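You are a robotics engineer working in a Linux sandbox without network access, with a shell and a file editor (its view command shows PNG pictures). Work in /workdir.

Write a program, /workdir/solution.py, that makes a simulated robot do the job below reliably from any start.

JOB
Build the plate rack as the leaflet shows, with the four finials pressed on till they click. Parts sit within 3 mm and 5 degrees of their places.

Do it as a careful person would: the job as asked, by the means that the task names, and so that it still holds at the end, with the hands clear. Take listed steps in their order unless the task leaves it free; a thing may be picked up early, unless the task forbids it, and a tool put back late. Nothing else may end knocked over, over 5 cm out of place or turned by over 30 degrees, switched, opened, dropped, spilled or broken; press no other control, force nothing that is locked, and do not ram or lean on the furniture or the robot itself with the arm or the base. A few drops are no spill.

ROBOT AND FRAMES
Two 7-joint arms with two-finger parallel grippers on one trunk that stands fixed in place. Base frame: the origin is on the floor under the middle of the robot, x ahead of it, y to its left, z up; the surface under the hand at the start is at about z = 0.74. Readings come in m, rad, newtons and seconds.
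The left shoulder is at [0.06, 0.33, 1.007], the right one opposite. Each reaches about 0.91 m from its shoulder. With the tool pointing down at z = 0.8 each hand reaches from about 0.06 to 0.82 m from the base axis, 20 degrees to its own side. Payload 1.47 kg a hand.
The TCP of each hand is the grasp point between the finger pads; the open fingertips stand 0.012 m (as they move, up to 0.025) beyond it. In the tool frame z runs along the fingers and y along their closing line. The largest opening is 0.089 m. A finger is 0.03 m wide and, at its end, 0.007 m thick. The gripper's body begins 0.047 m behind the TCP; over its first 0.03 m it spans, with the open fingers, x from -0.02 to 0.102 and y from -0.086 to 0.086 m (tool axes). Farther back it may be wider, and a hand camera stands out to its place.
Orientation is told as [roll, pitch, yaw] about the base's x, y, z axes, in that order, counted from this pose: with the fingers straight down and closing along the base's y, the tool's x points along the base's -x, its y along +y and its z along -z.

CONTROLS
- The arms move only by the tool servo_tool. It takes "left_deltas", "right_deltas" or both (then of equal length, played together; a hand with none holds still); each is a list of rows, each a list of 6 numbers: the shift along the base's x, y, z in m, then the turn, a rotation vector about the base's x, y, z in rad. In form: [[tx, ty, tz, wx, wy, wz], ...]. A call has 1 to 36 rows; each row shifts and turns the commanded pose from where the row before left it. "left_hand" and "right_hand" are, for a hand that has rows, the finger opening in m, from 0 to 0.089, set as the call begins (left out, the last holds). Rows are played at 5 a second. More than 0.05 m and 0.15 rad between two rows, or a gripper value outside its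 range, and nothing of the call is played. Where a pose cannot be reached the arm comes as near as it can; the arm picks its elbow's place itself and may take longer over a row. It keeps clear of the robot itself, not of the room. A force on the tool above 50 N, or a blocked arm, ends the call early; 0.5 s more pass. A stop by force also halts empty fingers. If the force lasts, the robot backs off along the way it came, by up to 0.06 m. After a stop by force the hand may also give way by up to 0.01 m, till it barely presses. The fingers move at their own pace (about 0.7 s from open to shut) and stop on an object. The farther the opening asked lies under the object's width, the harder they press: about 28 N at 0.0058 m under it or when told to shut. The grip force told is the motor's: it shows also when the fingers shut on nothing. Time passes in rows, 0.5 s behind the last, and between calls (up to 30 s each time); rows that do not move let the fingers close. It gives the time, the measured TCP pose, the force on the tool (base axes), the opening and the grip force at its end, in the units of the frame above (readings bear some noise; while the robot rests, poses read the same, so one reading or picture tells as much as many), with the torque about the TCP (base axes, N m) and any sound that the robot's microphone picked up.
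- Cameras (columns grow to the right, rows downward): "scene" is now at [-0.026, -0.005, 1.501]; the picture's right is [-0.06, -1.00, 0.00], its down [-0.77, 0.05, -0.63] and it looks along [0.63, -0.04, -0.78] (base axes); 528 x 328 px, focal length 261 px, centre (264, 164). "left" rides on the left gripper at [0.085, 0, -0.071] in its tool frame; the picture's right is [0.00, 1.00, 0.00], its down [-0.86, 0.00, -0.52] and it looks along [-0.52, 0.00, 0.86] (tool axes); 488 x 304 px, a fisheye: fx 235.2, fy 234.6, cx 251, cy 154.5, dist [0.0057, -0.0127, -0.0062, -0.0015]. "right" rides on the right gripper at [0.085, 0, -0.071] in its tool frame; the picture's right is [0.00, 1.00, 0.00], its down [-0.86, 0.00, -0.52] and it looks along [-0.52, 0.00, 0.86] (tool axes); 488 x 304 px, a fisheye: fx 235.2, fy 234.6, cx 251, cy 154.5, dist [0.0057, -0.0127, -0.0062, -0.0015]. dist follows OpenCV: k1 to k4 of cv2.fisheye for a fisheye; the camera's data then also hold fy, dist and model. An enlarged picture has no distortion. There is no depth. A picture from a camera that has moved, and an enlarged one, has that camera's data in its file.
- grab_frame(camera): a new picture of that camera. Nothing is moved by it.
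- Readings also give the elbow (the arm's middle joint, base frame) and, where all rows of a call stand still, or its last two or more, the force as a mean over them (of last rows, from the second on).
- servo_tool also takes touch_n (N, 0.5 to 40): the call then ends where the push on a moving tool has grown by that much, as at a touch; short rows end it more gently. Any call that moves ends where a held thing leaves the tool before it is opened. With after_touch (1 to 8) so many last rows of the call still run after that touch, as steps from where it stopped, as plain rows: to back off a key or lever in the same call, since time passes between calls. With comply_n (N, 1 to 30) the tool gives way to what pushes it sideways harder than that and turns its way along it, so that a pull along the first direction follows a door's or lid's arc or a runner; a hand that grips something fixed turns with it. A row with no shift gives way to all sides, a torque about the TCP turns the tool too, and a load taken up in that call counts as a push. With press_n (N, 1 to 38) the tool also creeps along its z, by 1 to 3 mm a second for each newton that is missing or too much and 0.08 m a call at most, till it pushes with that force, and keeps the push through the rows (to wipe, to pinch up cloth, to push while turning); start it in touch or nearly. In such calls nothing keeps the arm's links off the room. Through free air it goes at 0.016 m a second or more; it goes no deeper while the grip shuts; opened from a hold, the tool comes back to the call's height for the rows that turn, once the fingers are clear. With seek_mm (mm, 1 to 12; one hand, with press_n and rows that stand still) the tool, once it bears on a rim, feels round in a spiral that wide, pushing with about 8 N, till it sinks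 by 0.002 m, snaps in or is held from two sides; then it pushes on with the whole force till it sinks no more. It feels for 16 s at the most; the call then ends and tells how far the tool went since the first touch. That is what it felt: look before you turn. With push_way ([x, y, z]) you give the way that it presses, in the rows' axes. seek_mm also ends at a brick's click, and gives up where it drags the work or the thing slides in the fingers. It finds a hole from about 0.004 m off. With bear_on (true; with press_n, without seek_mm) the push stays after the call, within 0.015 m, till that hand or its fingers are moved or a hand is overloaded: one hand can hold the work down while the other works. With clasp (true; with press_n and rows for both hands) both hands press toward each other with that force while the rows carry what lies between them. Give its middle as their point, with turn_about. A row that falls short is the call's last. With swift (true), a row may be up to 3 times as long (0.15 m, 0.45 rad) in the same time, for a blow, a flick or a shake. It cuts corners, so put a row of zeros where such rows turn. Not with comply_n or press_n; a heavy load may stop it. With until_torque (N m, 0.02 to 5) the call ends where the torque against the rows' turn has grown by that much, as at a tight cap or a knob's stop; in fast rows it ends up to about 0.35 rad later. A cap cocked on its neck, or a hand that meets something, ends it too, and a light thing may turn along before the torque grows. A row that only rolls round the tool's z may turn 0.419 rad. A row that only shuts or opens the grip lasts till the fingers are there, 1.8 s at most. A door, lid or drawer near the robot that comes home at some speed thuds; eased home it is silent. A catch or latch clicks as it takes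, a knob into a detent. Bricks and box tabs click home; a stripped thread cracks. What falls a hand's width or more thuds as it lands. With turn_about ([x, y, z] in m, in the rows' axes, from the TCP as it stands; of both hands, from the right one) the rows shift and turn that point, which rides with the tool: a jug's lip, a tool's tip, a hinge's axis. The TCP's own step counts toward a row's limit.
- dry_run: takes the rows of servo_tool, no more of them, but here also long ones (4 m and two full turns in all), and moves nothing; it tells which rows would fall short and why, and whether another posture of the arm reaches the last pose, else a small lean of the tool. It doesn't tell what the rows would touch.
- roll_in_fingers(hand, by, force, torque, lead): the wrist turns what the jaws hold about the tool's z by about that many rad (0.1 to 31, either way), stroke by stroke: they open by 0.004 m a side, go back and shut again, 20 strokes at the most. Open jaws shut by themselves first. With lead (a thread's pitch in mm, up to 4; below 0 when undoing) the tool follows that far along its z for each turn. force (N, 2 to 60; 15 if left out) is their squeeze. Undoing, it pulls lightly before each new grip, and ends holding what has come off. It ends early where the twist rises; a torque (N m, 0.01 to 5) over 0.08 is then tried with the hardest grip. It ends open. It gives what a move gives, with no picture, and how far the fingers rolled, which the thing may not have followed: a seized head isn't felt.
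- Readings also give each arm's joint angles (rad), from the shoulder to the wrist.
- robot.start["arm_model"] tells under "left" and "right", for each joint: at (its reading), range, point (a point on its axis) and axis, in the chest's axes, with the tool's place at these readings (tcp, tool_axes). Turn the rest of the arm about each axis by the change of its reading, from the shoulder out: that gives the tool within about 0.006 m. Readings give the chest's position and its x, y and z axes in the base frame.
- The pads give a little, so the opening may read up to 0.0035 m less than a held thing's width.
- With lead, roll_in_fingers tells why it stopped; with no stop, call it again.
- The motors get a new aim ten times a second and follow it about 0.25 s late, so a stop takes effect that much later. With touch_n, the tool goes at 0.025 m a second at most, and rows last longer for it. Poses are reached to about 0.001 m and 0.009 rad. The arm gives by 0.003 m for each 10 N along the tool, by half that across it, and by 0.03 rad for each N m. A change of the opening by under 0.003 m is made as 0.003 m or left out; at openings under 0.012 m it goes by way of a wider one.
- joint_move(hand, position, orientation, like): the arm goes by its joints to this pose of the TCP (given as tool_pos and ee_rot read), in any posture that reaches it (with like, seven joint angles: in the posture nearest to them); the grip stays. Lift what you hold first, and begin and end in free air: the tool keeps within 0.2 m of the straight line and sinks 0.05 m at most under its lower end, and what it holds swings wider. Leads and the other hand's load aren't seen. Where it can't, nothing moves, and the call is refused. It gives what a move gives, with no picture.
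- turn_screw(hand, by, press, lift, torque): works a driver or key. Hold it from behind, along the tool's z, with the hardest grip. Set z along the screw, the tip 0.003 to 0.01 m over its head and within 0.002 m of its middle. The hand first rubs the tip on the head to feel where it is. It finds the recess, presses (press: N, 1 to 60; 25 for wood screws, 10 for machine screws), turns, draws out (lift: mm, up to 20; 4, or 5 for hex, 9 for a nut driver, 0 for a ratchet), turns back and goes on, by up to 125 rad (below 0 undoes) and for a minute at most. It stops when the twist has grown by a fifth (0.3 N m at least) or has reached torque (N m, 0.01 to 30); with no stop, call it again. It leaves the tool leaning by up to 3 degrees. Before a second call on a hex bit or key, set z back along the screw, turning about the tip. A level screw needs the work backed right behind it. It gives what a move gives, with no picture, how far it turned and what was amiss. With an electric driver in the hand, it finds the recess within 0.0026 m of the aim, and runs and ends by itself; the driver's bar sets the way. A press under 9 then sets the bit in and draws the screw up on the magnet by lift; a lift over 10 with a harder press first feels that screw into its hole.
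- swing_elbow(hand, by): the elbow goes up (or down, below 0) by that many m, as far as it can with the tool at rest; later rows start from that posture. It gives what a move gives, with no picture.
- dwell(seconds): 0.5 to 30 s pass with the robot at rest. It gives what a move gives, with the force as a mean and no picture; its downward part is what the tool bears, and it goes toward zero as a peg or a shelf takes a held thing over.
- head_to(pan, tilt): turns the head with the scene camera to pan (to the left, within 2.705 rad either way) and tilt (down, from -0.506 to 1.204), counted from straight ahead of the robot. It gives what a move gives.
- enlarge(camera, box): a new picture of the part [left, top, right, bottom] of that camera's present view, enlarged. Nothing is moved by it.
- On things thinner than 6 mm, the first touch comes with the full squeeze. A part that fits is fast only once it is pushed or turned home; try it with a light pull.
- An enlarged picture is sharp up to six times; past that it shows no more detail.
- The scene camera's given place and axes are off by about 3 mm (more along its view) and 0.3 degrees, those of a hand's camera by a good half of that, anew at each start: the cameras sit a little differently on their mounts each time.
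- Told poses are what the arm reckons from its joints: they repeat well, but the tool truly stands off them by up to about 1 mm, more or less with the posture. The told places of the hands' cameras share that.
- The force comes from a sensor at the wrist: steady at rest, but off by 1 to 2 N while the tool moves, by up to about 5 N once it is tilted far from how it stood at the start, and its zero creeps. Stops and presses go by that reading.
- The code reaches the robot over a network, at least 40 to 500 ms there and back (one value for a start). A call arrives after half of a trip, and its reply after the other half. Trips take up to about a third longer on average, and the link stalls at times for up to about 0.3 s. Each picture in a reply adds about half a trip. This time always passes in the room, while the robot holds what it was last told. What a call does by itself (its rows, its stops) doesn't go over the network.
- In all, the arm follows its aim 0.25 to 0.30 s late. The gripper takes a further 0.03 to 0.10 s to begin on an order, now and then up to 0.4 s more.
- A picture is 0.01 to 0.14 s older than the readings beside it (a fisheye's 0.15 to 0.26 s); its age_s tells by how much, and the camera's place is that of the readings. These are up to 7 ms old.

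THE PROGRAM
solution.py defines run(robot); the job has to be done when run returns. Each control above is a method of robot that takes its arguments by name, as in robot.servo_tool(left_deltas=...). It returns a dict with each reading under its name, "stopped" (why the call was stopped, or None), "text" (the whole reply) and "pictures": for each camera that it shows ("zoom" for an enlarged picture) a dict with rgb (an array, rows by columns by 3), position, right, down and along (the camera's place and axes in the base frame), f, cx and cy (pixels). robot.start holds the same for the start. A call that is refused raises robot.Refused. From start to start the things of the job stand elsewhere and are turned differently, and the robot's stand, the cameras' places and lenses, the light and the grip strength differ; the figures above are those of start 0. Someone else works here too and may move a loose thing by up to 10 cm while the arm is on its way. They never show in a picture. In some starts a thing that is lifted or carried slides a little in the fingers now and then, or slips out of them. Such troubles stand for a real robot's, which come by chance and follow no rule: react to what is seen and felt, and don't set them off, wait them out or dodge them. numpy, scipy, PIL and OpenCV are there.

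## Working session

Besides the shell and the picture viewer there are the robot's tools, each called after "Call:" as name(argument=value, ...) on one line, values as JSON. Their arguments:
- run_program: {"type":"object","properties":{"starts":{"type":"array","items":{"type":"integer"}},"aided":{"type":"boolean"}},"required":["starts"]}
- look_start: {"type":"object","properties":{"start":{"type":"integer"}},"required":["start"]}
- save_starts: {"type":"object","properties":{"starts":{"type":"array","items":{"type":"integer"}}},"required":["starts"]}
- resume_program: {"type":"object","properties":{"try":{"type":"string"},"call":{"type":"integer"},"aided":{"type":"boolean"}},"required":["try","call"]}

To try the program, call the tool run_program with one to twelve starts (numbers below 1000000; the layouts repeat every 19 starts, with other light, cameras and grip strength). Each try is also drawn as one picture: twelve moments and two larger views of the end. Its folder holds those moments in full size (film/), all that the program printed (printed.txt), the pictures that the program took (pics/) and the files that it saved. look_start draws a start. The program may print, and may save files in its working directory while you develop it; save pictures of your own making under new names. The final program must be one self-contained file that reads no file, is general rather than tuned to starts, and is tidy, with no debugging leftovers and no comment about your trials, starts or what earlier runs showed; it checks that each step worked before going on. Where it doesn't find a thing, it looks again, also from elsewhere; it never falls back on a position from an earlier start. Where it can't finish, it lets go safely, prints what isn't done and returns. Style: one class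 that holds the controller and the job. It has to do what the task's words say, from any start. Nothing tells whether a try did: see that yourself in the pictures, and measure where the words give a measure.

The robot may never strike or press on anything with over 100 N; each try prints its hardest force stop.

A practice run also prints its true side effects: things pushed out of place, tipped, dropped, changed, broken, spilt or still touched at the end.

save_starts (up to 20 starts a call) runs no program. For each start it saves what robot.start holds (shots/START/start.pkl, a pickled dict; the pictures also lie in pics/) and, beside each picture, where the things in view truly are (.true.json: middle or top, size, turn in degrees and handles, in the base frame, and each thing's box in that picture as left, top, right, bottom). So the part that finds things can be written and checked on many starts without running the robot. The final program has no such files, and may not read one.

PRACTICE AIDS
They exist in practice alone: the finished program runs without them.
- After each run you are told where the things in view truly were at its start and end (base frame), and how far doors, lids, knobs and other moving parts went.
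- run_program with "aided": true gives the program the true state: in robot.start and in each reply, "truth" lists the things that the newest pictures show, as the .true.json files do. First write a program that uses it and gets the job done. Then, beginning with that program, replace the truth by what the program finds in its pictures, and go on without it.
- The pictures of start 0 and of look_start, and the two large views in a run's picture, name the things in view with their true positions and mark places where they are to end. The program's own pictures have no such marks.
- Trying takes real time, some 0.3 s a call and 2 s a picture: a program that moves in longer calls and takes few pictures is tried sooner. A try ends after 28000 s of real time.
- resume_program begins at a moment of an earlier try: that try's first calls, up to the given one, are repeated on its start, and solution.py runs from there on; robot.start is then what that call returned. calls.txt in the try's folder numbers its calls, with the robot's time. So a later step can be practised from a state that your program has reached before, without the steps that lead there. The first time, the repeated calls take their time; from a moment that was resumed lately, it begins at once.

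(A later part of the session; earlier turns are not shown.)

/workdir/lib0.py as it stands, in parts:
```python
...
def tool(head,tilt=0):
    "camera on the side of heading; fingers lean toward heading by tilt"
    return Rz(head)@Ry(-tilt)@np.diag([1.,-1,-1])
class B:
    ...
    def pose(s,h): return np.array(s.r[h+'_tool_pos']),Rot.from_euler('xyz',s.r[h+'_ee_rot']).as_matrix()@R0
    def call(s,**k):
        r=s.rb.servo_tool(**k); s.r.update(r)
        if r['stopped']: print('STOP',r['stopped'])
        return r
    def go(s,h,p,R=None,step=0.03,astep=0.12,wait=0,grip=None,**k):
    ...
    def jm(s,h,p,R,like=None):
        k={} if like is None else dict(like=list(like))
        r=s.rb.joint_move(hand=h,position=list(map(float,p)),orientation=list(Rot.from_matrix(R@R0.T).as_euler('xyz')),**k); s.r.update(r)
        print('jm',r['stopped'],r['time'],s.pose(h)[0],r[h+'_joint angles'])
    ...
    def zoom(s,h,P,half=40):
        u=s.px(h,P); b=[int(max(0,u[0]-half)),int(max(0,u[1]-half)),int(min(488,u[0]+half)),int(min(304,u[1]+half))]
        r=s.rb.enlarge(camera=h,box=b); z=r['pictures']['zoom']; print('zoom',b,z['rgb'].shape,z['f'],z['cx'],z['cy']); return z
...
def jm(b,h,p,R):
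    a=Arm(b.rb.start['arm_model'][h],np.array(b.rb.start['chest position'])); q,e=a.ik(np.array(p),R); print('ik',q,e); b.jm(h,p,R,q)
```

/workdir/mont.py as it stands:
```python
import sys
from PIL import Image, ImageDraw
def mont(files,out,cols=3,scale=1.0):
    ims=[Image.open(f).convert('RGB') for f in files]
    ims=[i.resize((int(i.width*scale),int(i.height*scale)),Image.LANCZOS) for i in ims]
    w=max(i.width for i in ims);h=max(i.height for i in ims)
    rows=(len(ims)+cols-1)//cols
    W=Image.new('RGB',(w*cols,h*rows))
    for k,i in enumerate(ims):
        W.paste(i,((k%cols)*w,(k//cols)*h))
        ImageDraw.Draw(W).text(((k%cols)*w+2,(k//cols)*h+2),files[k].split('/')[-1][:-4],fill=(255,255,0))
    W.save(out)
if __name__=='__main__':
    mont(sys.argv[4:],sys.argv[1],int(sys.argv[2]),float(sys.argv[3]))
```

View /workdir/m.png

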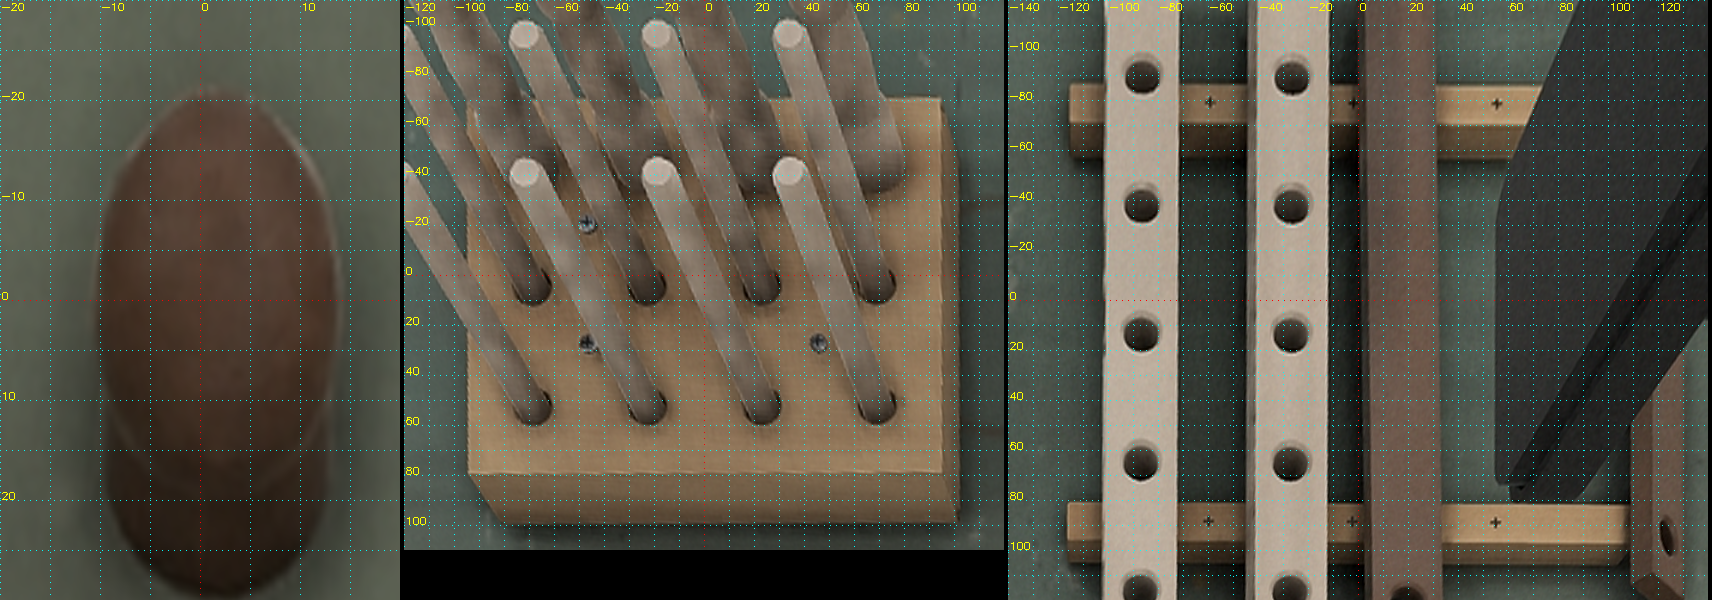

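```bash
cd /workdir
cat > e4.py <<'E'
def run(robot):
    b=B(robot)
    L='left';R='right'
    jm(b,R,[0.35,-0.2,1.0],tool(1.0))
    jm(b,L,[0.5,0.3,1.0],tool(0))
    b.go(L,[0.69,0.164,0.82],tool(0),wait=2,grip=0.06)
    b.go(L,[0.69,0.164,0.77],tool(0),step=0.004,touch_n=3)
    for d,a in (([0,-0.06,0],0),([-0.12,0,0],0),([0,0,0],-0.25),([0,0,0],0.25)):
        p,Rc=b.pose(L)
        n=12
        r=b.call(left_deltas=[[0]*6]*5+[list(np.r_[d,0,0,a]/n)]*n,press_n=25)
        print(b.pose(L)[0],r['left_ee_rot'],r['left_ft_force'],r['left_wrist_torque'],r['left_opening'],r['left_finger_force'],r['time'])
        b.go(L,b.pose(L)[0]+[0,0,0.02],None)
        r=robot.grab_frame(camera='scene'); print(r['truth'][0]['centre'],r['truth'][0]['yaw'])
        b.go(L,b.pose(L)[0]+[0,0,-0.03],None,step=0.004,touch_n=3)
    b.go(L,b.pose(L)[0]+[0,0,0.1],tool(0))
    b.go(L,[0.35,0.35,0.95],tool(0))
    b.go(R,[0.36,-0.1,0.9],tool(np.pi/2,1.2))
    b.go(R,[0.39,-0.02,0.80],tool(np.pi/2,1.4))
    b.zoom(R,[0.394,0.154,0.755],40)
    b.go(L,[0.394,0.154,0.85],tool(0),grip=0.05)
    b.zoom(L,[0.394,0.154,0.755],40)
    b.go(L,[0.394,0.154,0.772],tool(0),step=0.004,touch_n=3)
    b.go(L,[0.394,0.154,0.772],tool(0),grip=0,wait=4)
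    b.go(L,[0.394,0.154,0.93],tool(0),wait=2)
    b.zoom(L,[0.394,0.154,0.91],50)
    b.go(L,[0.394,0.154,0.93],tool(np.pi/2),wait=2)
    b.zoom(R,[0.394,0.154,0.91],40)
    b.go(L,[0.394,0.154,0.93],tool(np.pi/2,-0.8),wait=2)
    b.zoom(R,[0.394,0.14,0.915],40)
    r=robot.enlarge(camera='right',box=[200,20,280,280]); print(r['pictures']['zoom']['rgb'].shape,r['text'])
    r=robot.grab_frame(camera='right')
E
cat lib0.py e4.py > solution.py
```

```text
(no output)
```

Call:
run_program(starts=[11], aided=true)

```text
start 11: the program ran to its end; ended at 72 s after 37 calls; force stops 0; side effects: pr finial3 is still touched; picture: runs/008_start11/film.png
truly, at the start (base frame, m): plate rack base middle [0.714, 0.164, 0.751], turned 93.0 degrees; corner post middle [0.653, 0.519, 0.818], turned -90.0 degrees; corner post middle [0.653, 0.473, 0.818], turned -90.0 degrees; corner post middle [0.653, 0.427, 0.818], turned -90.0 degrees; corner post middle [0.653, 0.381, 0.818], turned -90.0 degrees; dowel middle [0.605, 0.519, 0.804], turned -90.0 degrees; dowel middle [0.605, 0.473, 0.804], turned -90.0 degrees; dowel middle [0.605, 0.427, 0.804], turned -90.0 degrees; dowel middle [0.605, 0.381, 0.804], turned -90.0 degrees; dowel middle [0.557, 0.519, 0.804], turned -90.0 degrees; dowel middle [0.557, 0.473, 0.804], turned -90.0 degrees; dowel middle [0.557, 0.427, 0.804], turned -90.0 degrees; dowel middle [0.557, 0.381, 0.804], turned -90.0 degrees; drilled top rail middle [0.665, -0.073, 0.76], turned 0.0 degrees; walnut cap strip middle [0.665, -0.189, 0.756], turned 0.0 degrees; drilled top rail middle [0.665, -0.131, 0.76], turned 0.0 degrees
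truly, at the end (base frame, m): plate rack base middle [0.611, 0.113, 0.751], turned 108.0 degrees; corner post middle [0.653, 0.519, 0.818], turned -90.0 degrees; corner post middle [0.653, 0.473, 0.818], turned -90.0 degrees; corner post middle [0.653, 0.427, 0.818], turned -90.0 degrees; corner post middle [0.653, 0.381, 0.818], turned -90.0 degrees; dowel middle [0.605, 0.519, 0.804], turned -90.0 degrees; dowel middle [0.605, 0.473, 0.804], turned -90.0 degrees; dowel middle [0.605, 0.427, 0.804], turned -90.0 degrees; dowel middle [0.605, 0.381, 0.804], turned -90.0 degrees; dowel middle [0.557, 0.519, 0.804], turned -90.0 degrees; dowel middle [0.557, 0.473, 0.804], turned -90.0 degrees; dowel middle [0.557, 0.427, 0.804], turned -90.0 degrees; dowel middle [0.557, 0.381, 0.804], turned -90.0 degrees; drilled top rail middle [0.665, -0.073, 0.76], turned 0.0 degrees; walnut cap strip middle [0.665, -0.189, 0.756], turned 0.0 degrees; drilled top rail middle [0.665, -0.131, 0.76], turned 0.0 degrees
6, -0.2] o=0.0597 ff=0.1
[0.611, 0.113, 0.751] 108.0
STOP stopped in row 7 (left hand): the force on the tool changed by as much as was asked; the commanded pose now lies on the row's line, as far along as the tool got
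go left t=33.5 p=[0.5709 0.104  0.7834] err=[ 0.7 -0.7 10.2] rot=[0. 0. 0.] F=[-0.5, 0.4, 1.3] o=0.0597 ff=0.0
[0.5784 0.1085 0.7816] [-0.016, 0.016, -2.892] [-0.7, 8.9, 24.6] [0.59, 0.36, -0.21] 0.0601 6.9 38.6
go left t=39.6 p=[0.5709 0.1039 0.7837] err=[ -7.5  -4.6 -17.9] rot=[-11.6519   9.446   -7.0899] F=[-0.4, 0.2, -0.1] o=0.0601 ff=0.0
[0.611, 0.113, 0.751] 108.0
STOP stopped in row 2 (left hand): the force on the tool changed by as much as was asked; the commanded pose now lies on the row's line, as far along as the tool got
go left t=41.2 p=[0.5715 0.1044 0.7835] err=[ 0.6  0.5 29.8] rot=[-1.9409 -0.4824  1.992 ] F=[-0.4, -0.1, 0.0] o=0.0601 ff=0.0
go left t=42.9 p=[0.5711 0.1039 0.8833] err=[-0.4 -0.5 -0.2] rot=[-1.     -0.0018  3.5927] F=[0.0, 0.0, -0.3] o=0.0601 ff=0.0
go left t=46.3 p=[0.3495 0.3502 0.9501] err=[-0.5  0.2  0.1] rot=[-5.9944 -2.0168  5.5866] F=[-0.4, 0.4, -0.1] o=0.0601 ff=0.0
go right t=49.4 p=[ 0.3603 -0.0997  0.8993] err=[ 0.3  0.3 -0.7] rot=[ 4.0043 -1.7929  0.1325] F=[0.2, 0.3, 0.5] o=0.0888 ff=0.1
go right t=51.2 p=[ 0.3891 -0.0201  0.7998] err=[-0.9 -0.1 -0.2] rot=[0.069  5.2683 4.3453] F=[0.2, 0.1, 0.7] o=0.0888 ff=0.2
zoom [216, 75, 296, 155] (488, 488, 3) 1359.6 212.7 484.7
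go left t=54.0 p=[0.3938 0.1532 0.8503] err=[-0.2 -0.8  0.3] rot=[-0.9944  2.0028 -5.5917] F=[-0.6, 0.1, 0.0] o=0.0502 ff=0.0
zoom [209, 97, 289, 177] (488, 488, 3) 1392.5 256.0 352.3
go left t=59.2 p=[0.3944 0.1542 0.7727] err=[0.4 0.2 0.7] rot=[-3.      0.0054 -3.5927] F=[-0.1, -0.2, 0.1] o=0.0502 ff=0.1
go left t=61.0 p=[0.3939 0.1537 0.7723] err=[-0.1 -0.3  0.3] rot=[-0.0036  2.      3.5927] F=[-0.5, 0.3, 0.1] o=0.0248 ff=28.2
go left t=63.5 p=[0.3934 0.1542 0.9302] err=[-0.6  0.2  0.2] rot=[ 7.0072 -3.9874  3.6066] F=[-0.3, -0.4, -0.1] o=0.0248 ff=27.5
zoom [201, 152, 301, 252] (488, 488, 3) 1062.3 243.8 11.2
go left t=67.9 p=[0.3935 0.1541 0.9298] err=[-0.5  0.1 -0.2] rot=[-1.0072 -1.9964 -7.2027] F=[-0.3, 0.6, 0.0] o=0.0248 ff=27.5
zoom [216, 0, 296, 11] (488, 488, 3) 1204.3 212.6 1139.9
go left t=70.9 p=[0.3943 0.1539 0.9298] err=[ 0.3 -0.1 -0.2] rot=[-1.0117  4.872  -0.2276] F=[0.0, 0.5, -0.1] o=0.0248 ff=27.7
zoom [216, 0, 296, 5] (488, 488, 3) 1204.3 212.6 1163.4
(488, 488, 3) 1.64 times; it has an f, cx and cy of its own
```

```bash
cd /workdir; d=$(ls -d runs/* | tail -1); cat $d/printed.txt | tr -s ' ' | cut -c1-150 | grep -v "^STOP.*as much as"; python3 mont.py m.png 4 0.8 $(ls $d/pics/*.png | tail -n +7)
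```

```text
ik [ 0.4208 -0.5466 -0. 2.4475 0.0001 1.2407 -0.5793] 3.246260850694453e-11
jm None 3.0 [ 0.3498 -0.2006 1. ] [0.417, -0.545, 0.003, 2.445, 0.002, 1.243, -0.578]
ik [ 0.0683 -0.1149 -0. 2.0716 0. 1.1849 0.0684] 3.3879289715825324e-13
jm None 6.4 [0.4998 0.2993 0.9999] [0.112, -0.115, -0.04, 2.073, -0.005, 1.183, 0.07]
go left t=9.8 p=[0.6896 0.1646 0.8197] err=[-0.4 0.6 -0.3] rot=[-0.0056 2. 5.5927] F=[-0.9, -0.6, -0.2] o=0.0601 ff=0.1
go left t=12.9 p=[0.6905 0.1651 0.7834] err=[ 0.5 1.1 13.4] rot=[ 0. 0. -1.5927] F=[-0.6, 0.1, 0.2] o=0.0601 ff=0.1
[0.6947 0.1004 0.7827] [0.012, 0.009, 3.138] [-4.5, -1.1, 24.8] [-0.17, 0.51, -0.08] 0.0591 8.0 17.1
go left t=18.7 p=[0.6899 0.105 0.7832] err=[ -4.8 4.6 -19.5] rot=[14.0285 7.9495 0.07 ] F=[0.1, -0.4, 1.2] o=0.0601 ff=0.2
[0.717, 0.102, 0.751] 92.0
go left t=20.4 p=[0.6897 0.1052 0.7832] err=[-0.2 0.2 30. ] rot=[ 0.0036 1. -0. ] F=[-0.9, 0.3, 1.1] o=0.0601 ff=0.3
[0.5749 0.1037 0.7621] [0.005, 0.014, 3.14] [3.7, -0.1, 9.1] [-0.06, -0.02, -0.04] 0.0653 3.2 25.5
STOP stopped in row 1 (left hand): the held thing left the tool; the commanded pose is now the measured one
go left t=27.3 p=[0.57 0.104 0.7794] err=[-4.9 0.3 -2.7] rot=[7.0157 9.9888 0.063 ] F=[-1.5, 0.5, 3.9] o=0.0578 ff=0.0
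[0.611, 0.113, 0.751] 108.0
go left t=28.9 p=[0.5708 0.1035 0.782 ] err=[ 0.8 -0.5 32.6] rot=[ 0.0032 2. -0. ] F=[-0.9, -0.2, 3.4] o=0.0607 ff=0.1
STOP stopped in row 1 (left hand): the held thing left the tool; the commanded pose is now the measured one
[0.5702 0.1044 0.7835] [-0.004, 0.002, 3.14] [-0.1, 0.1, 0.0] [-0.02, -0.03, -0.01] 0.0597 0.1 29.7
go left t=30.8 p=[0.5702 0.1047 0.8032] err=[ 0. 0.3 -0.3] rot=[-2. 0.0032 -0.004 ] F=[-0.3, 0.6, -0.2] o=0.0597 ff=0.1
[0.611, 0.113, 0.751] 108.0
go left t=33.5 p=[0.5709 0.104 0.7834] err=[ 0.7 -0.7 10.2] rot=[0. 0. 0.] F=[-0.5, 0.4, 1.3] o=0.0597 ff=0.0
[0.5784 0.1085 0.7816] [-0.016, 0.016, -2.892] [-0.7, 8.9, 24.6] [0.59, 0.36, -0.21] 0.0601 6.9 38.6
go left t=39.6 p=[0.5709 0.1039 0.7837] err=[ -7.5 -4.6 -17.9] rot=[-11.6519 9.446 -7.0899] F=[-0.4, 0.2, -0.1] o=0.0601 ff=0.0
[0.611, 0.113, 0.751] 108.0
go left t=41.2 p=[0.5715 0.1044 0.7835] err=[ 0.6 0.5 29.8] rot=[-1.9409 -0.4824 1.992 ] F=[-0.4, -0.1, 0.0] o=0.0601 ff=0.0
go left t=42.9 p=[0.5711 0.1039 0.8833] err=[-0.4 -0.5 -0.2] rot=[-1. -0.0018 3.5927] F=[0.0, 0.0, -0.3] o=0.0601 ff=0.0
go left t=46.3 p=[0.3495 0.3502 0.9501] err=[-0.5 0.2 0.1] rot=[-5.9944 -2.0168 5.5866] F=[-0.4, 0.4, -0.1] o=0.0601 ff=0.0
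go right t=49.4 p=[ 0.3603 -0.0997 0.8993] err=[ 0.3 0.3 -0.7] rot=[ 4.0043 -1.7929 0.1325] F=[0.2, 0.3, 0.5] o=0.0888 ff=0.1
go right t=51.2 p=[ 0.3891 -0.0201 0.7998] err=[-0.9 -0.1 -0.2] rot=[0.069 5.2683 4.3453] F=[0.2, 0.1, 0.7] o=0.0888 ff=0.2
zoom [216, 75, 296, 155] (488, 488, 3) 1359.6 212.7 484.7
go left t=54.0 p=[0.3938 0.1532 0.8503] err=[-0.2 -0.8 0.3] rot=[-0.9944 2.0028 -5.5917] F=[-0.6, 0.1, 0.0] o=0.0502 ff=0.0
zoom [209, 97, 289, 177] (488, 488, 3) 1392.5 256.0 352.3
go left t=59.2 p=[0.3944 0.1542 0.7727] err=[0.4 0.2 0.7] rot=[-3. 0.0054 -3.5927] F=[-0.1, -0.2, 0.1] o=0.0502 ff=0.1
go left t=61.0 p=[0.3939 0.1537 0.7723] err=[-0.1 -0.3 0.3] rot=[-0.0036 2. 3.5927] F=[-0.5, 0.3, 0.1] o=0.0248 ff=28.2
go left t=63.5 p=[0.3934 0.1542 0.9302] err=[-0.6 0.2 0.2] rot=[ 7.0072 -3.9874 3.6066] F=[-0.3, -0.4, -0.1] o=0.0248 ff=27.5
zoom [201, 152, 301, 252] (488, 488, 3) 1062.3 243.8 11.2
go left t=67.9 p=[0.3935 0.1541 0.9298] err=[-0.5 0.1 -0.2] rot=[-1.0072 -1.9964 -7.2027] F=[-0.3, 0.6, 0.0] o=0.0248 ff=27.5
zoom [216, 0, 296, 11] (488, 488, 3) 1204.3 212.6 1139.9
go left t=70.9 p=[0.3943 0.1539 0.9298] err=[ 0.3 -0.1 -0.2] rot=[-1.0117 4.872 -0.2276] F=[0.0, 0.5, -0.1] o=0.0248 ff=27.7
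zoom [216, 0, 296, 5] (488, 488, 3) 1204.3 212.6 1163.4
(488, 488, 3) 1.64 times; it has an f, cx and cy of its own
```

View /workdir/m.png

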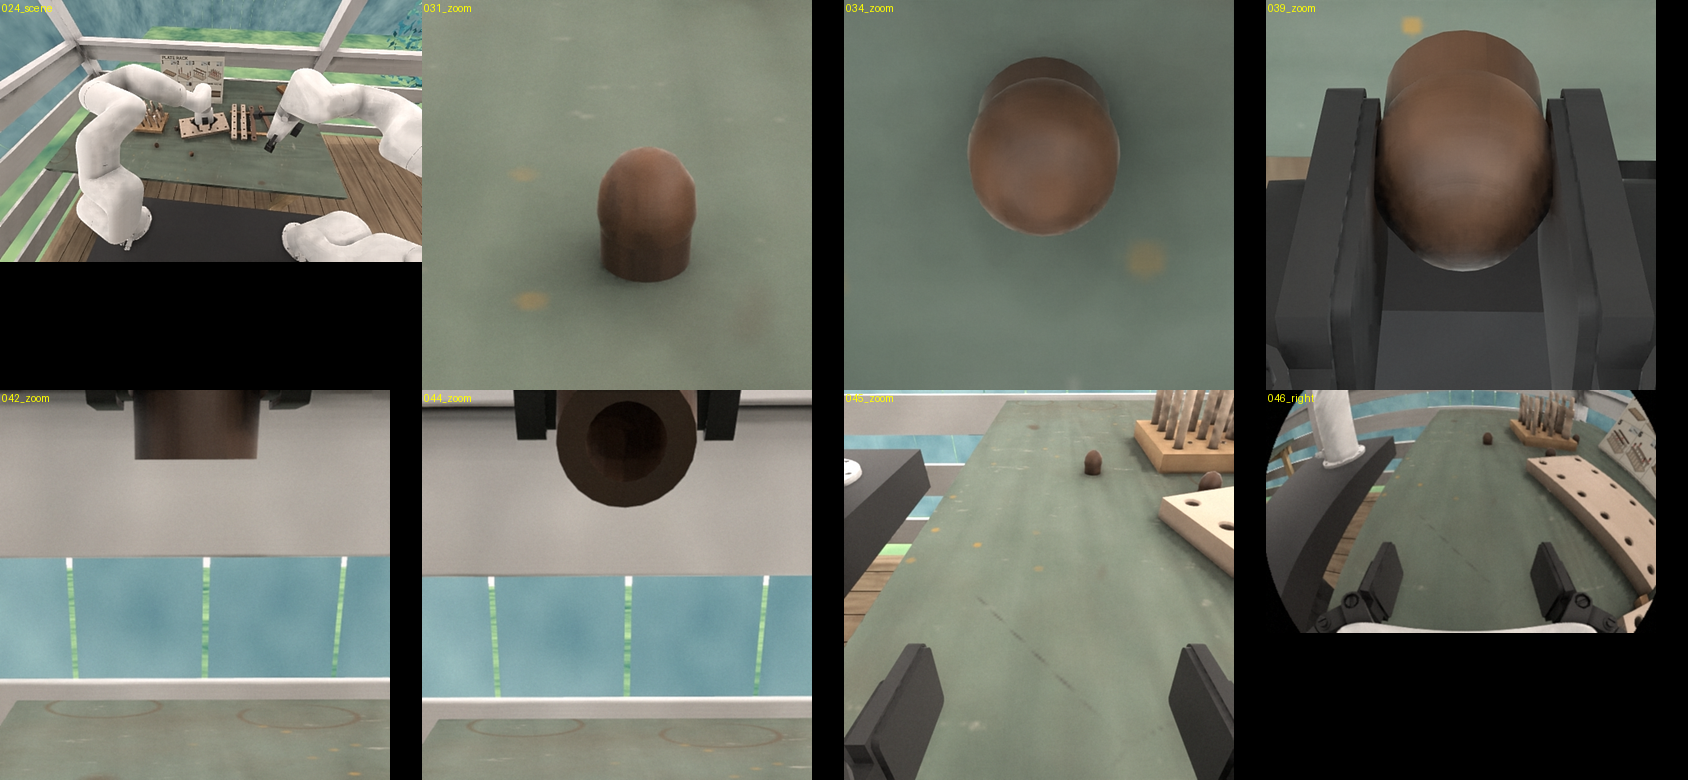

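```bash
cd /workdir && cat lib0.py && cat dv.py && cat mont.py && ls && ls data/s0 runs
```

```text
import numpy as np, cv2, pickle
from scipy.spatial.transform import Rotation as Rot
np.set_printoptions(precision=4,suppress=True,linewidth=160)
R0=np.diag([-1.,1,-1])
def Rz(a): return Rot.from_rotvec([0,0,a]).as_matrix()
def Ry(a): return Rot.from_rotvec([0,a,0]).as_matrix()
def Rx(a): return Rot.from_rotvec([a,0,0]).as_matrix()
def tool(head,tilt=0):
    "camera on the side of heading; fingers lean toward heading by tilt"
    return Rz(head)@Ry(-tilt)@np.diag([1.,-1,-1])
class B:
    def __init__(s,robot): s.rb=robot; s.r=dict(robot.start)
    def pose(s,h): return np.array(s.r[h+'_tool_pos']),Rot.from_euler('xyz',s.r[h+'_ee_rot']).as_matrix()@R0
    def call(s,**k):
        r=s.rb.servo_tool(**k); s.r.update(r)
        if r['stopped']: print('STOP',r['stopped'])
        return r
    def go(s,h,p,R=None,step=0.03,astep=0.12,wait=0,grip=None,**k):
        p0,Rc=s.pose(h); R=Rc if R is None else R
        d=np.array(p)-p0; w=Rot.from_matrix(R@Rc.T).as_rotvec()
        n=max(1,int(np.ceil(max(np.linalg.norm(d)/step,np.linalg.norm(w)/astep))))
        n=min(n,36-wait)
        rows=[list(np.r_[d,w]/n)]*n+[[0]*6]*wait
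        if grip is not None: k[h+'_hand']=grip
        r=s.call(**{h+'_deltas':rows},**k)
        p1,R1=s.pose(h)
        print(f"go {h} t={r['time']} p={p1} err={(p1-p)*1000} rot={Rot.from_matrix(R1@R.T).as_rotvec()*1000} F={r[h+'_ft_force']} o={r[h+'_opening']} ff={r[h+'_finger_force']}")
        return r
    def jm(s,h,p,R,like=None):
        k={} if like is None else dict(like=list(like))
        r=s.rb.joint_move(hand=h,position=list(map(float,p)),orientation=list(Rot.from_matrix(R@R0.T).as_euler('xyz')),**k); s.r.update(r)
        print('jm',r['stopped'],r['time'],s.pose(h)[0],r[h+'_joint angles'])
    def px(s,h,P):
        p,R=s.pose(h); c=p+R@[0.085,0,-0.071]
        A=np.array([[0,1,0],[-.856,0,-.517],[-.517,0,.856]])@R.T
        v=A@(np.array(P)-c); r=np.hypot(*v[:2]); th=np.arctan2(r,v[2])
        return np.array([251,154.5])+235*th*v[:2]/r
    def zoom(s,h,P,half=40):
        u=s.px(h,P); b=[int(max(0,u[0]-half)),int(max(0,u[1]-half)),int(min(488,u[0]+half)),int(min(304,u[1]+half))]
        r=s.rb.enlarge(camera=h,box=b); z=r['pictures']['zoom']; print('zoom',b,z['rgb'].shape,z['f'],z['cx'],z['cy']); return z
def rot(a,t):
    K=np.array([[0,-a[2],a[1]],[a[2],0,-a[0]],[-a[1],a[0],0]]); return np.eye(3)+np.sin(t)*K+(1-np.cos(t))*K@K
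class Arm:
    def __init__(s,m,chest):
        s.at=np.array(m['at']);s.rng=np.array(m['range']);s.pt=np.array(m['point'])+chest;s.ax=np.array(m['axis']);s.ax/=np.linalg.norm(s.ax,axis=1)[:,None]
        s.tcp=np.array(m['tcp'])+chest; s.R=np.array(m['tool_axes']).T
    def fk(s,q):
        R=np.eye(3);t=np.zeros(3);P=[];A=[]
        for i in range(7):
            p=R@s.pt[i]+t;a=R@s.ax[i];P.append(p);A.append(a)
            Ri=rot(a,q[i]-s.at[i]);R=Ri@R;t=Ri@(t-p)+p
        return R@s.tcp+t,R@s.R,np.array(P),np.array(A)
    def ik(s,p,R):
        sg=s.ax[0][2]; d=p-s.pt[0]; h=np.arctan2(d[1],d[0])
        hd=np.arctan2(R[1,0],R[0,0])
        q=np.array([sg*h,0.1,0,1.7,0,1.3,sg*((h-hd+np.pi)%(2*np.pi)-np.pi)]); q0=q.copy()
        for it in range(60):
            t,Rt,P,A=s.fk(q); e=np.r_[p-t,Rot.from_matrix(R@Rt.T).as_rotvec()]
            J=np.r_[np.cross(A,t-P).T,A.T]; Ji=J.T@np.linalg.inv(J@J.T+1e-4*np.eye(6))
            n=np.zeros(7); n[2]=-q[2]*0.3
            dq=Ji@e+(np.eye(7)-Ji@J)@n; q=np.clip(q+dq*min(1,0.4/abs(dq).max()),s.rng[:,0],s.rng[:,1])
        return q,np.linalg.norm(e)
def jm(b,h,p,R):
    a=Arm(b.rb.start['arm_model'][h],np.array(b.rb.start['chest position'])); q,e=a.ik(np.array(p),R); print('ik',q,e); b.jm(h,p,R,q)
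import numpy as np, cv2, json
from PIL import Image
np.set_printoptions(precision=4,suppress=True,linewidth=160)
def load(f):
    f=f.replace('.png','')
    d=json.load(open(f+'.json')); d={k:(np.array(v) if isinstance(v,list) else v) for k,v in d.items()}; d['rgb']=np.array(Image.open(f+'.png').convert('RGB')); return d
def proj(d,P):
    A=np.array([d['right'],d['down'],d['along']]); v=(np.asarray(P)-d['position'])@A.T
    if d.get('model')=='fisheye':
        r=np.hypot(v[...,0],v[...,1])+1e-12; th=np.arctan2(r,v[...,2]); k=d['dist']
        td=th*(1+k[0]*th**2+k[1]*th**4+k[2]*th**6+k[3]*th**8)
        return np.stack([d['cx']+d['f']*td*v[...,0]/r,d['cy']+d['fy']*td*v[...,1]/r],-1)
    return np.stack([d['cx']+d['f']*v[...,0]/v[...,2],d['cy']+d['f']*v[...,1]/v[...,2]],-1)
def rect(d,o,ex,ey,w,h,res=0.0001,grid=0.005):
    xs=np.arange(-w/2,w/2,res); ys=np.arange(-h/2,h/2,res)
    P=np.array(o)+xs[None,:,None]*np.array(ex)+ys[:,None,None]*np.array(ey)
    u=proj(d,P).astype(np.float32)-0.5
    im=cv2.remap(d['rgb'],u[...,0],u[...,1],cv2.INTER_CUBIC)
    if grid:
        for k in range(-100,100):
            x=int(round((k*grid+w/2)/res)); y=int(round((k*grid+h/2)/res))
            c=(255,0,0) if k==0 else (0,255,255)
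            if 0<=x<im.shape[1]:
                im[::6,x]=c
                if k%2==0: cv2.putText(im,str(round(k*grid*1000)),(x+1,10),0,0.35,(255,255,0))
            if 0<=y<im.shape[0]:
                im[y,::6]=c
                if k%2==0: cv2.putText(im,str(round(k*grid*1000)),(1,y-1),0,0.35,(255,255,0))
    return im
def cat(ims,out):
    h=max(i.shape[0] for i in ims)
    Image.fromarray(np.hstack([np.pad(i,((0,h-i.shape[0]),(0,4),(0,0))) for i in ims])).save(out)
import sys
from PIL import Image, ImageDraw
def mont(files,out,cols=3,scale=1.0):
    ims=[Image.open(f).convert('RGB') for f in files]
    ims=[i.resize((int(i.width*scale),int(i.height*scale)),Image.LANCZOS) for i in ims]
    w=max(i.width for i in ims);h=max(i.height for i in ims)
    rows=(len(ims)+cols-1)//cols
    W=Image.new('RGB',(w*cols,h*rows))
    for k,i in enumerate(ims):
        W.paste(i,((k%cols)*w,(k//cols)*h))
        ImageDraw.Draw(W).text(((k%cols)*w+2,(k//cols)*h+2),files[k].split('/')[-1][:-4],fill=(255,255,0))
    W.save(out)
if __name__=='__main__':
    mont(sys.argv[4:],sys.argv[1],int(sys.argv[2]),float(sys.argv[3]))
data
dv.py
e1.py
e2.py
e3.py
e4.py
kin.py
lib0.py
m.png
m0.png
m1.png
m2.png
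mont.py
pics
runs
shots
show.py
solution.py
start0
data/s0:
000_left.json
000_left.png
000_right.json
000_right.png
000_scene.json
000_scene.png
005_scene.json
005_scene.png
006_zoom.json
006_zoom.png
007_zoom.json
007_zoom.png
008_zoom.json
008_zoom.png
009_zoom.json
009_zoom.png
010_zoom.json
010_zoom.png
011_zoom.json
011_zoom.png

runs:
002_start0
003_start7
004_start7
005_start7
006_start0
006_start1
006_start2
006_start3
006_start4
006_start5
006_start6
006_start7
006_start8
006_start9
007_start10
007_start11
007_start12
007_start13
007_start14
007_start15
007_start16
007_start17
007_start18
008_start11
```

```bash
cd /workdir && cat e4.py && cat kin.py && cat shots/0/pics/*scene.true.json | head -c 5000
```

```text
def run(robot):
    b=B(robot)
    L='left';R='right'
    jm(b,R,[0.35,-0.2,1.0],tool(1.0))
    jm(b,L,[0.5,0.3,1.0],tool(0))
    b.go(L,[0.69,0.164,0.82],tool(0),wait=2,grip=0.06)
    b.go(L,[0.69,0.164,0.77],tool(0),step=0.004,touch_n=3)
    for d,a in (([0,-0.06,0],0),([-0.12,0,0],0),([0,0,0],-0.25),([0,0,0],0.25)):
        p,Rc=b.pose(L)
        n=12
        r=b.call(left_deltas=[[0]*6]*5+[list(np.r_[d,0,0,a]/n)]*n,press_n=25)
        print(b.pose(L)[0],r['left_ee_rot'],r['left_ft_force'],r['left_wrist_torque'],r['left_opening'],r['left_finger_force'],r['time'])
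        b.go(L,b.pose(L)[0]+[0,0,0.02],None)
        r=robot.grab_frame(camera='scene'); print(r['truth'][0]['centre'],r['truth'][0]['yaw'])
        b.go(L,b.pose(L)[0]+[0,0,-0.03],None,step=0.004,touch_n=3)
    b.go(L,b.pose(L)[0]+[0,0,0.1],tool(0))
    b.go(L,[0.35,0.35,0.95],tool(0))
    b.go(R,[0.36,-0.1,0.9],tool(np.pi/2,1.2))
    b.go(R,[0.39,-0.02,0.80],tool(np.pi/2,1.4))
    b.zoom(R,[0.394,0.154,0.755],40)
    b.go(L,[0.394,0.154,0.85],tool(0),grip=0.05)
    b.zoom(L,[0.394,0.154,0.755],40)
    b.go(L,[0.394,0.154,0.772],tool(0),step=0.004,touch_n=3)
    b.go(L,[0.394,0.154,0.772],tool(0),grip=0,wait=4)
    b.go(L,[0.394,0.154,0.93],tool(0),wait=2)
    b.zoom(L,[0.394,0.154,0.91],50)
    b.go(L,[0.394,0.154,0.93],tool(np.pi/2),wait=2)
    b.zoom(R,[0.394,0.154,0.91],40)
    b.go(L,[0.394,0.154,0.93],tool(np.pi/2,-0.8),wait=2)
    b.zoom(R,[0.394,0.14,0.915],40)
    r=robot.enlarge(camera='right',box=[200,20,280,280]); print(r['pictures']['zoom']['rgb'].shape,r['text'])
    r=robot.grab_frame(camera='right')
import numpy as np, pickle
from scipy.spatial.transform import Rotation as Rot
class Arm:
    def __init__(s,m,chest):
        s.at=np.array(m['at']);s.rng=np.array(m['range']);s.pt=np.array(m['point'])+chest;s.ax=np.array(m['axis']);s.ax/=np.linalg.norm(s.ax,axis=1)[:,None]
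        s.tcp=np.array(m['tcp'])+chest; s.R=np.array(m['tool_axes']).T
    def fk(s,q):
        R=np.eye(3);t=np.zeros(3);P=[];A=[]
        for i in range(7):
            p=R@s.pt[i]+t;a=R@s.ax[i];P.append(p);A.append(a)
            Ri=Rot.from_rotvec(a*(q[i]-s.at[i])).as_matrix()
            R=Ri@R;t=Ri@(t-p)+p
        return R@s.tcp+t,R@s.R,np.array(P),np.array(A)
if __name__=='__main__':
    np.set_printoptions(precision=4,suppress=True)
    for k in (0,1):
      st=pickle.load(open(f'shots/{k}/start.pkl','rb'))
      for h in('left','right'):
        a=Arm(st['arm_model'][h],np.array([0,0,1.007]))
        p,R,P,A=a.fk(np.zeros(7));print(h,p,'\n',R,'\n',np.c_[P,A])
{"time_s": 0.0, "things": [{"name": "plate rack base", "centre": [0.694, 0.003, 0.751], "size": [0.29, 0.144, 0.022], "yaw": -89.0, "tilt": 0, "foot_top_z": [0.74, 0.762], "box": [212, 127, 289, 162]}, {"name": "corner post", "centre": [0.703, 0.369, 0.818], "size": [0.024, 0.024, 0.132], "yaw": -90.0, "tilt": 0, "foot_top_z": [0.752, 0.884], "box": [143, 120, 159, 145]}, {"name": "corner post", "centre": [0.703, 0.323, 0.818], "size": [0.024, 0.024, 0.132], "yaw": -90.0, "tilt": 0, "foot_top_z": [0.752, 0.884], "box": [157, 119, 171, 146]}, {"name": "corner post", "centre": [0.703, 0.277, 0.818], "size": [0.024, 0.024, 0.132], "yaw": -90.0, "tilt": 0, "foot_top_z": [0.752, 0.884], "box": [170, 119, 183, 145]}, {"name": "corner post", "centre": [0.703, 0.231, 0.818], "size": [0.024, 0.024, 0.132], "yaw": -90.0, "tilt": 0, "foot_top_z": [0.752, 0.884], "box": [183, 118, 195, 144]}, {"name": "dowel", "centre": [0.655, 0.369, 0.804], "size": [0.013, 0.013, 0.115], "yaw": -90.0, "tilt": 0, "foot_top_z": [0.746, 0.861], "box": [143, 134, 155, 155]}, {"name": "dowel", "centre": [0.655, 0.323, 0.804], "size": [0.013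, 0.013, 0.115], "yaw": -90.0, "tilt": 0, "foot_top_z": [0.746, 0.861], "box": [156, 134, 167, 154]}, {"name": "dowel", "centre": [0.655, 0.277, 0.804], "size": [0.013, 0.013, 0.115], "yaw": -90.0, "tilt": 0, "foot_top_z": [0.746, 0.861], "box": [169, 133, 180, 154]}, {"name": "dowel", "centre": [0.655, 0.231, 0.804], "size": [0.013, 0.013, 0.115], "yaw": -90.0, "tilt": 0, "foot_top_z": [0.746, 0.861], "box": [183, 132, 192, 153]}, {"name": "dowel", "centre": [0.607, 0.369, 0.804], "size": [0.013, 0.013, 0.115], "yaw": -90.0, "tilt": 0, "foot_top_z": [0.746, 0.861], "box": [139, 144, 153, 165]}, {"name": "dowel", "centre": [0.607, 0.323, 0.804], "size": [0.013, 0.013, 0.115], "yaw": -90.0, "tilt": 0, "foot_top_z": [0.746, 0.861], "box": [153, 143, 165, 164]}, {"name": "dowel", "centre": [0.607, 0.277, 0.804], "size": [0.013, 0.013, 0.115], "yaw": -90.0, "tilt": 0, "foot_top_z": [0.746, 0.861], "box": [167, 143, 178, 163]}, {"name": "dowel", "centre": [0.607, 0.231, 0.804], "size": [0.013, 0.013, 0.115], "yaw": -90.0, "tilt": 0, "foot_top_z": [0.746, 0.861], "box": [181, 142, 191, 163]}, {"name": "drilled top rail", "centre": [0.715, -0.223, 0.76], "size": [0.29, 0.028, 0.016], "yaw": 0.0, "tilt": 0, "foot_top_z": [0.752, 0.768], "box": [297, 111, 317, 165]}, {"name": "walnut cap strip", "centre": [0.717, -0.327, 0.756], "size": [0.29, 0.028, 0.008], "yaw": 1.0, "tilt": 0, "foot_top_z": [0.752, 0.76], "box": [328, 135, 345, 163]}, {"name": "drilled top rail", "centre": [0.715, -0.281, 0.76], "size": [0.29, 0.028, 0.016], "yaw": 0.0, "tilt": 0, "foot_top_z": [0.752, 0.768], "box": [317, 136, 332, 164]}]}
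```

```bash
cd /workdir && python3 mont.py m.png 3 1.0 $(for i in 0 1 2 3 4 5 6 7 8; do echo data/s$i/005_scene.png; done) && python3 mont.py m1.png 3 1.0 $(for i in 9 10 11 12 13 14 15 16 17 18; do echo data/s$i/005_scene.png; done); ls start0/pics; cat data/s0/005_scene.json; cat data/s0/006_zoom.json; ls runs/006_start0; cat runs/006_start0/calls.txt
```

```text
000_left.json
000_left.png
000_right.json
000_right.png
000_scene.json
000_scene.png
{"position": [-0.0249, 0.0041, 1.5024], "right": [0.0523, -0.9986, 0.0], "down": [-0.7627, -0.0399, -0.6456], "along": [0.6447, 0.0338, -0.7637], "f": 260.7, "cx": 264.0, "cy": 164.0, "age_s": 0.048}{"position": [-0.0249, 0.0041, 1.5024], "right": [0.0523, -0.9986, 0.0], "down": [-0.7627, -0.0399, -0.6456], "along": [0.6447, 0.0338, -0.7637], "f": 881.4, "cx": 663.0, "cy": 40.6, "age_s": 0.031}calls.txt
film
film.png
pics
printed.txt
solution.py
1 3.4 s joint_move
2 7.5 s joint_move
3 8.9 s head_to
4 9.2 s grab_frame
5 9.7 s enlarge
6 10.1 s enlarge
7 10.6 s enlarge
8 11.0 s enlarge
9 11.4 s enlarge
10 11.9 s enlarge
```

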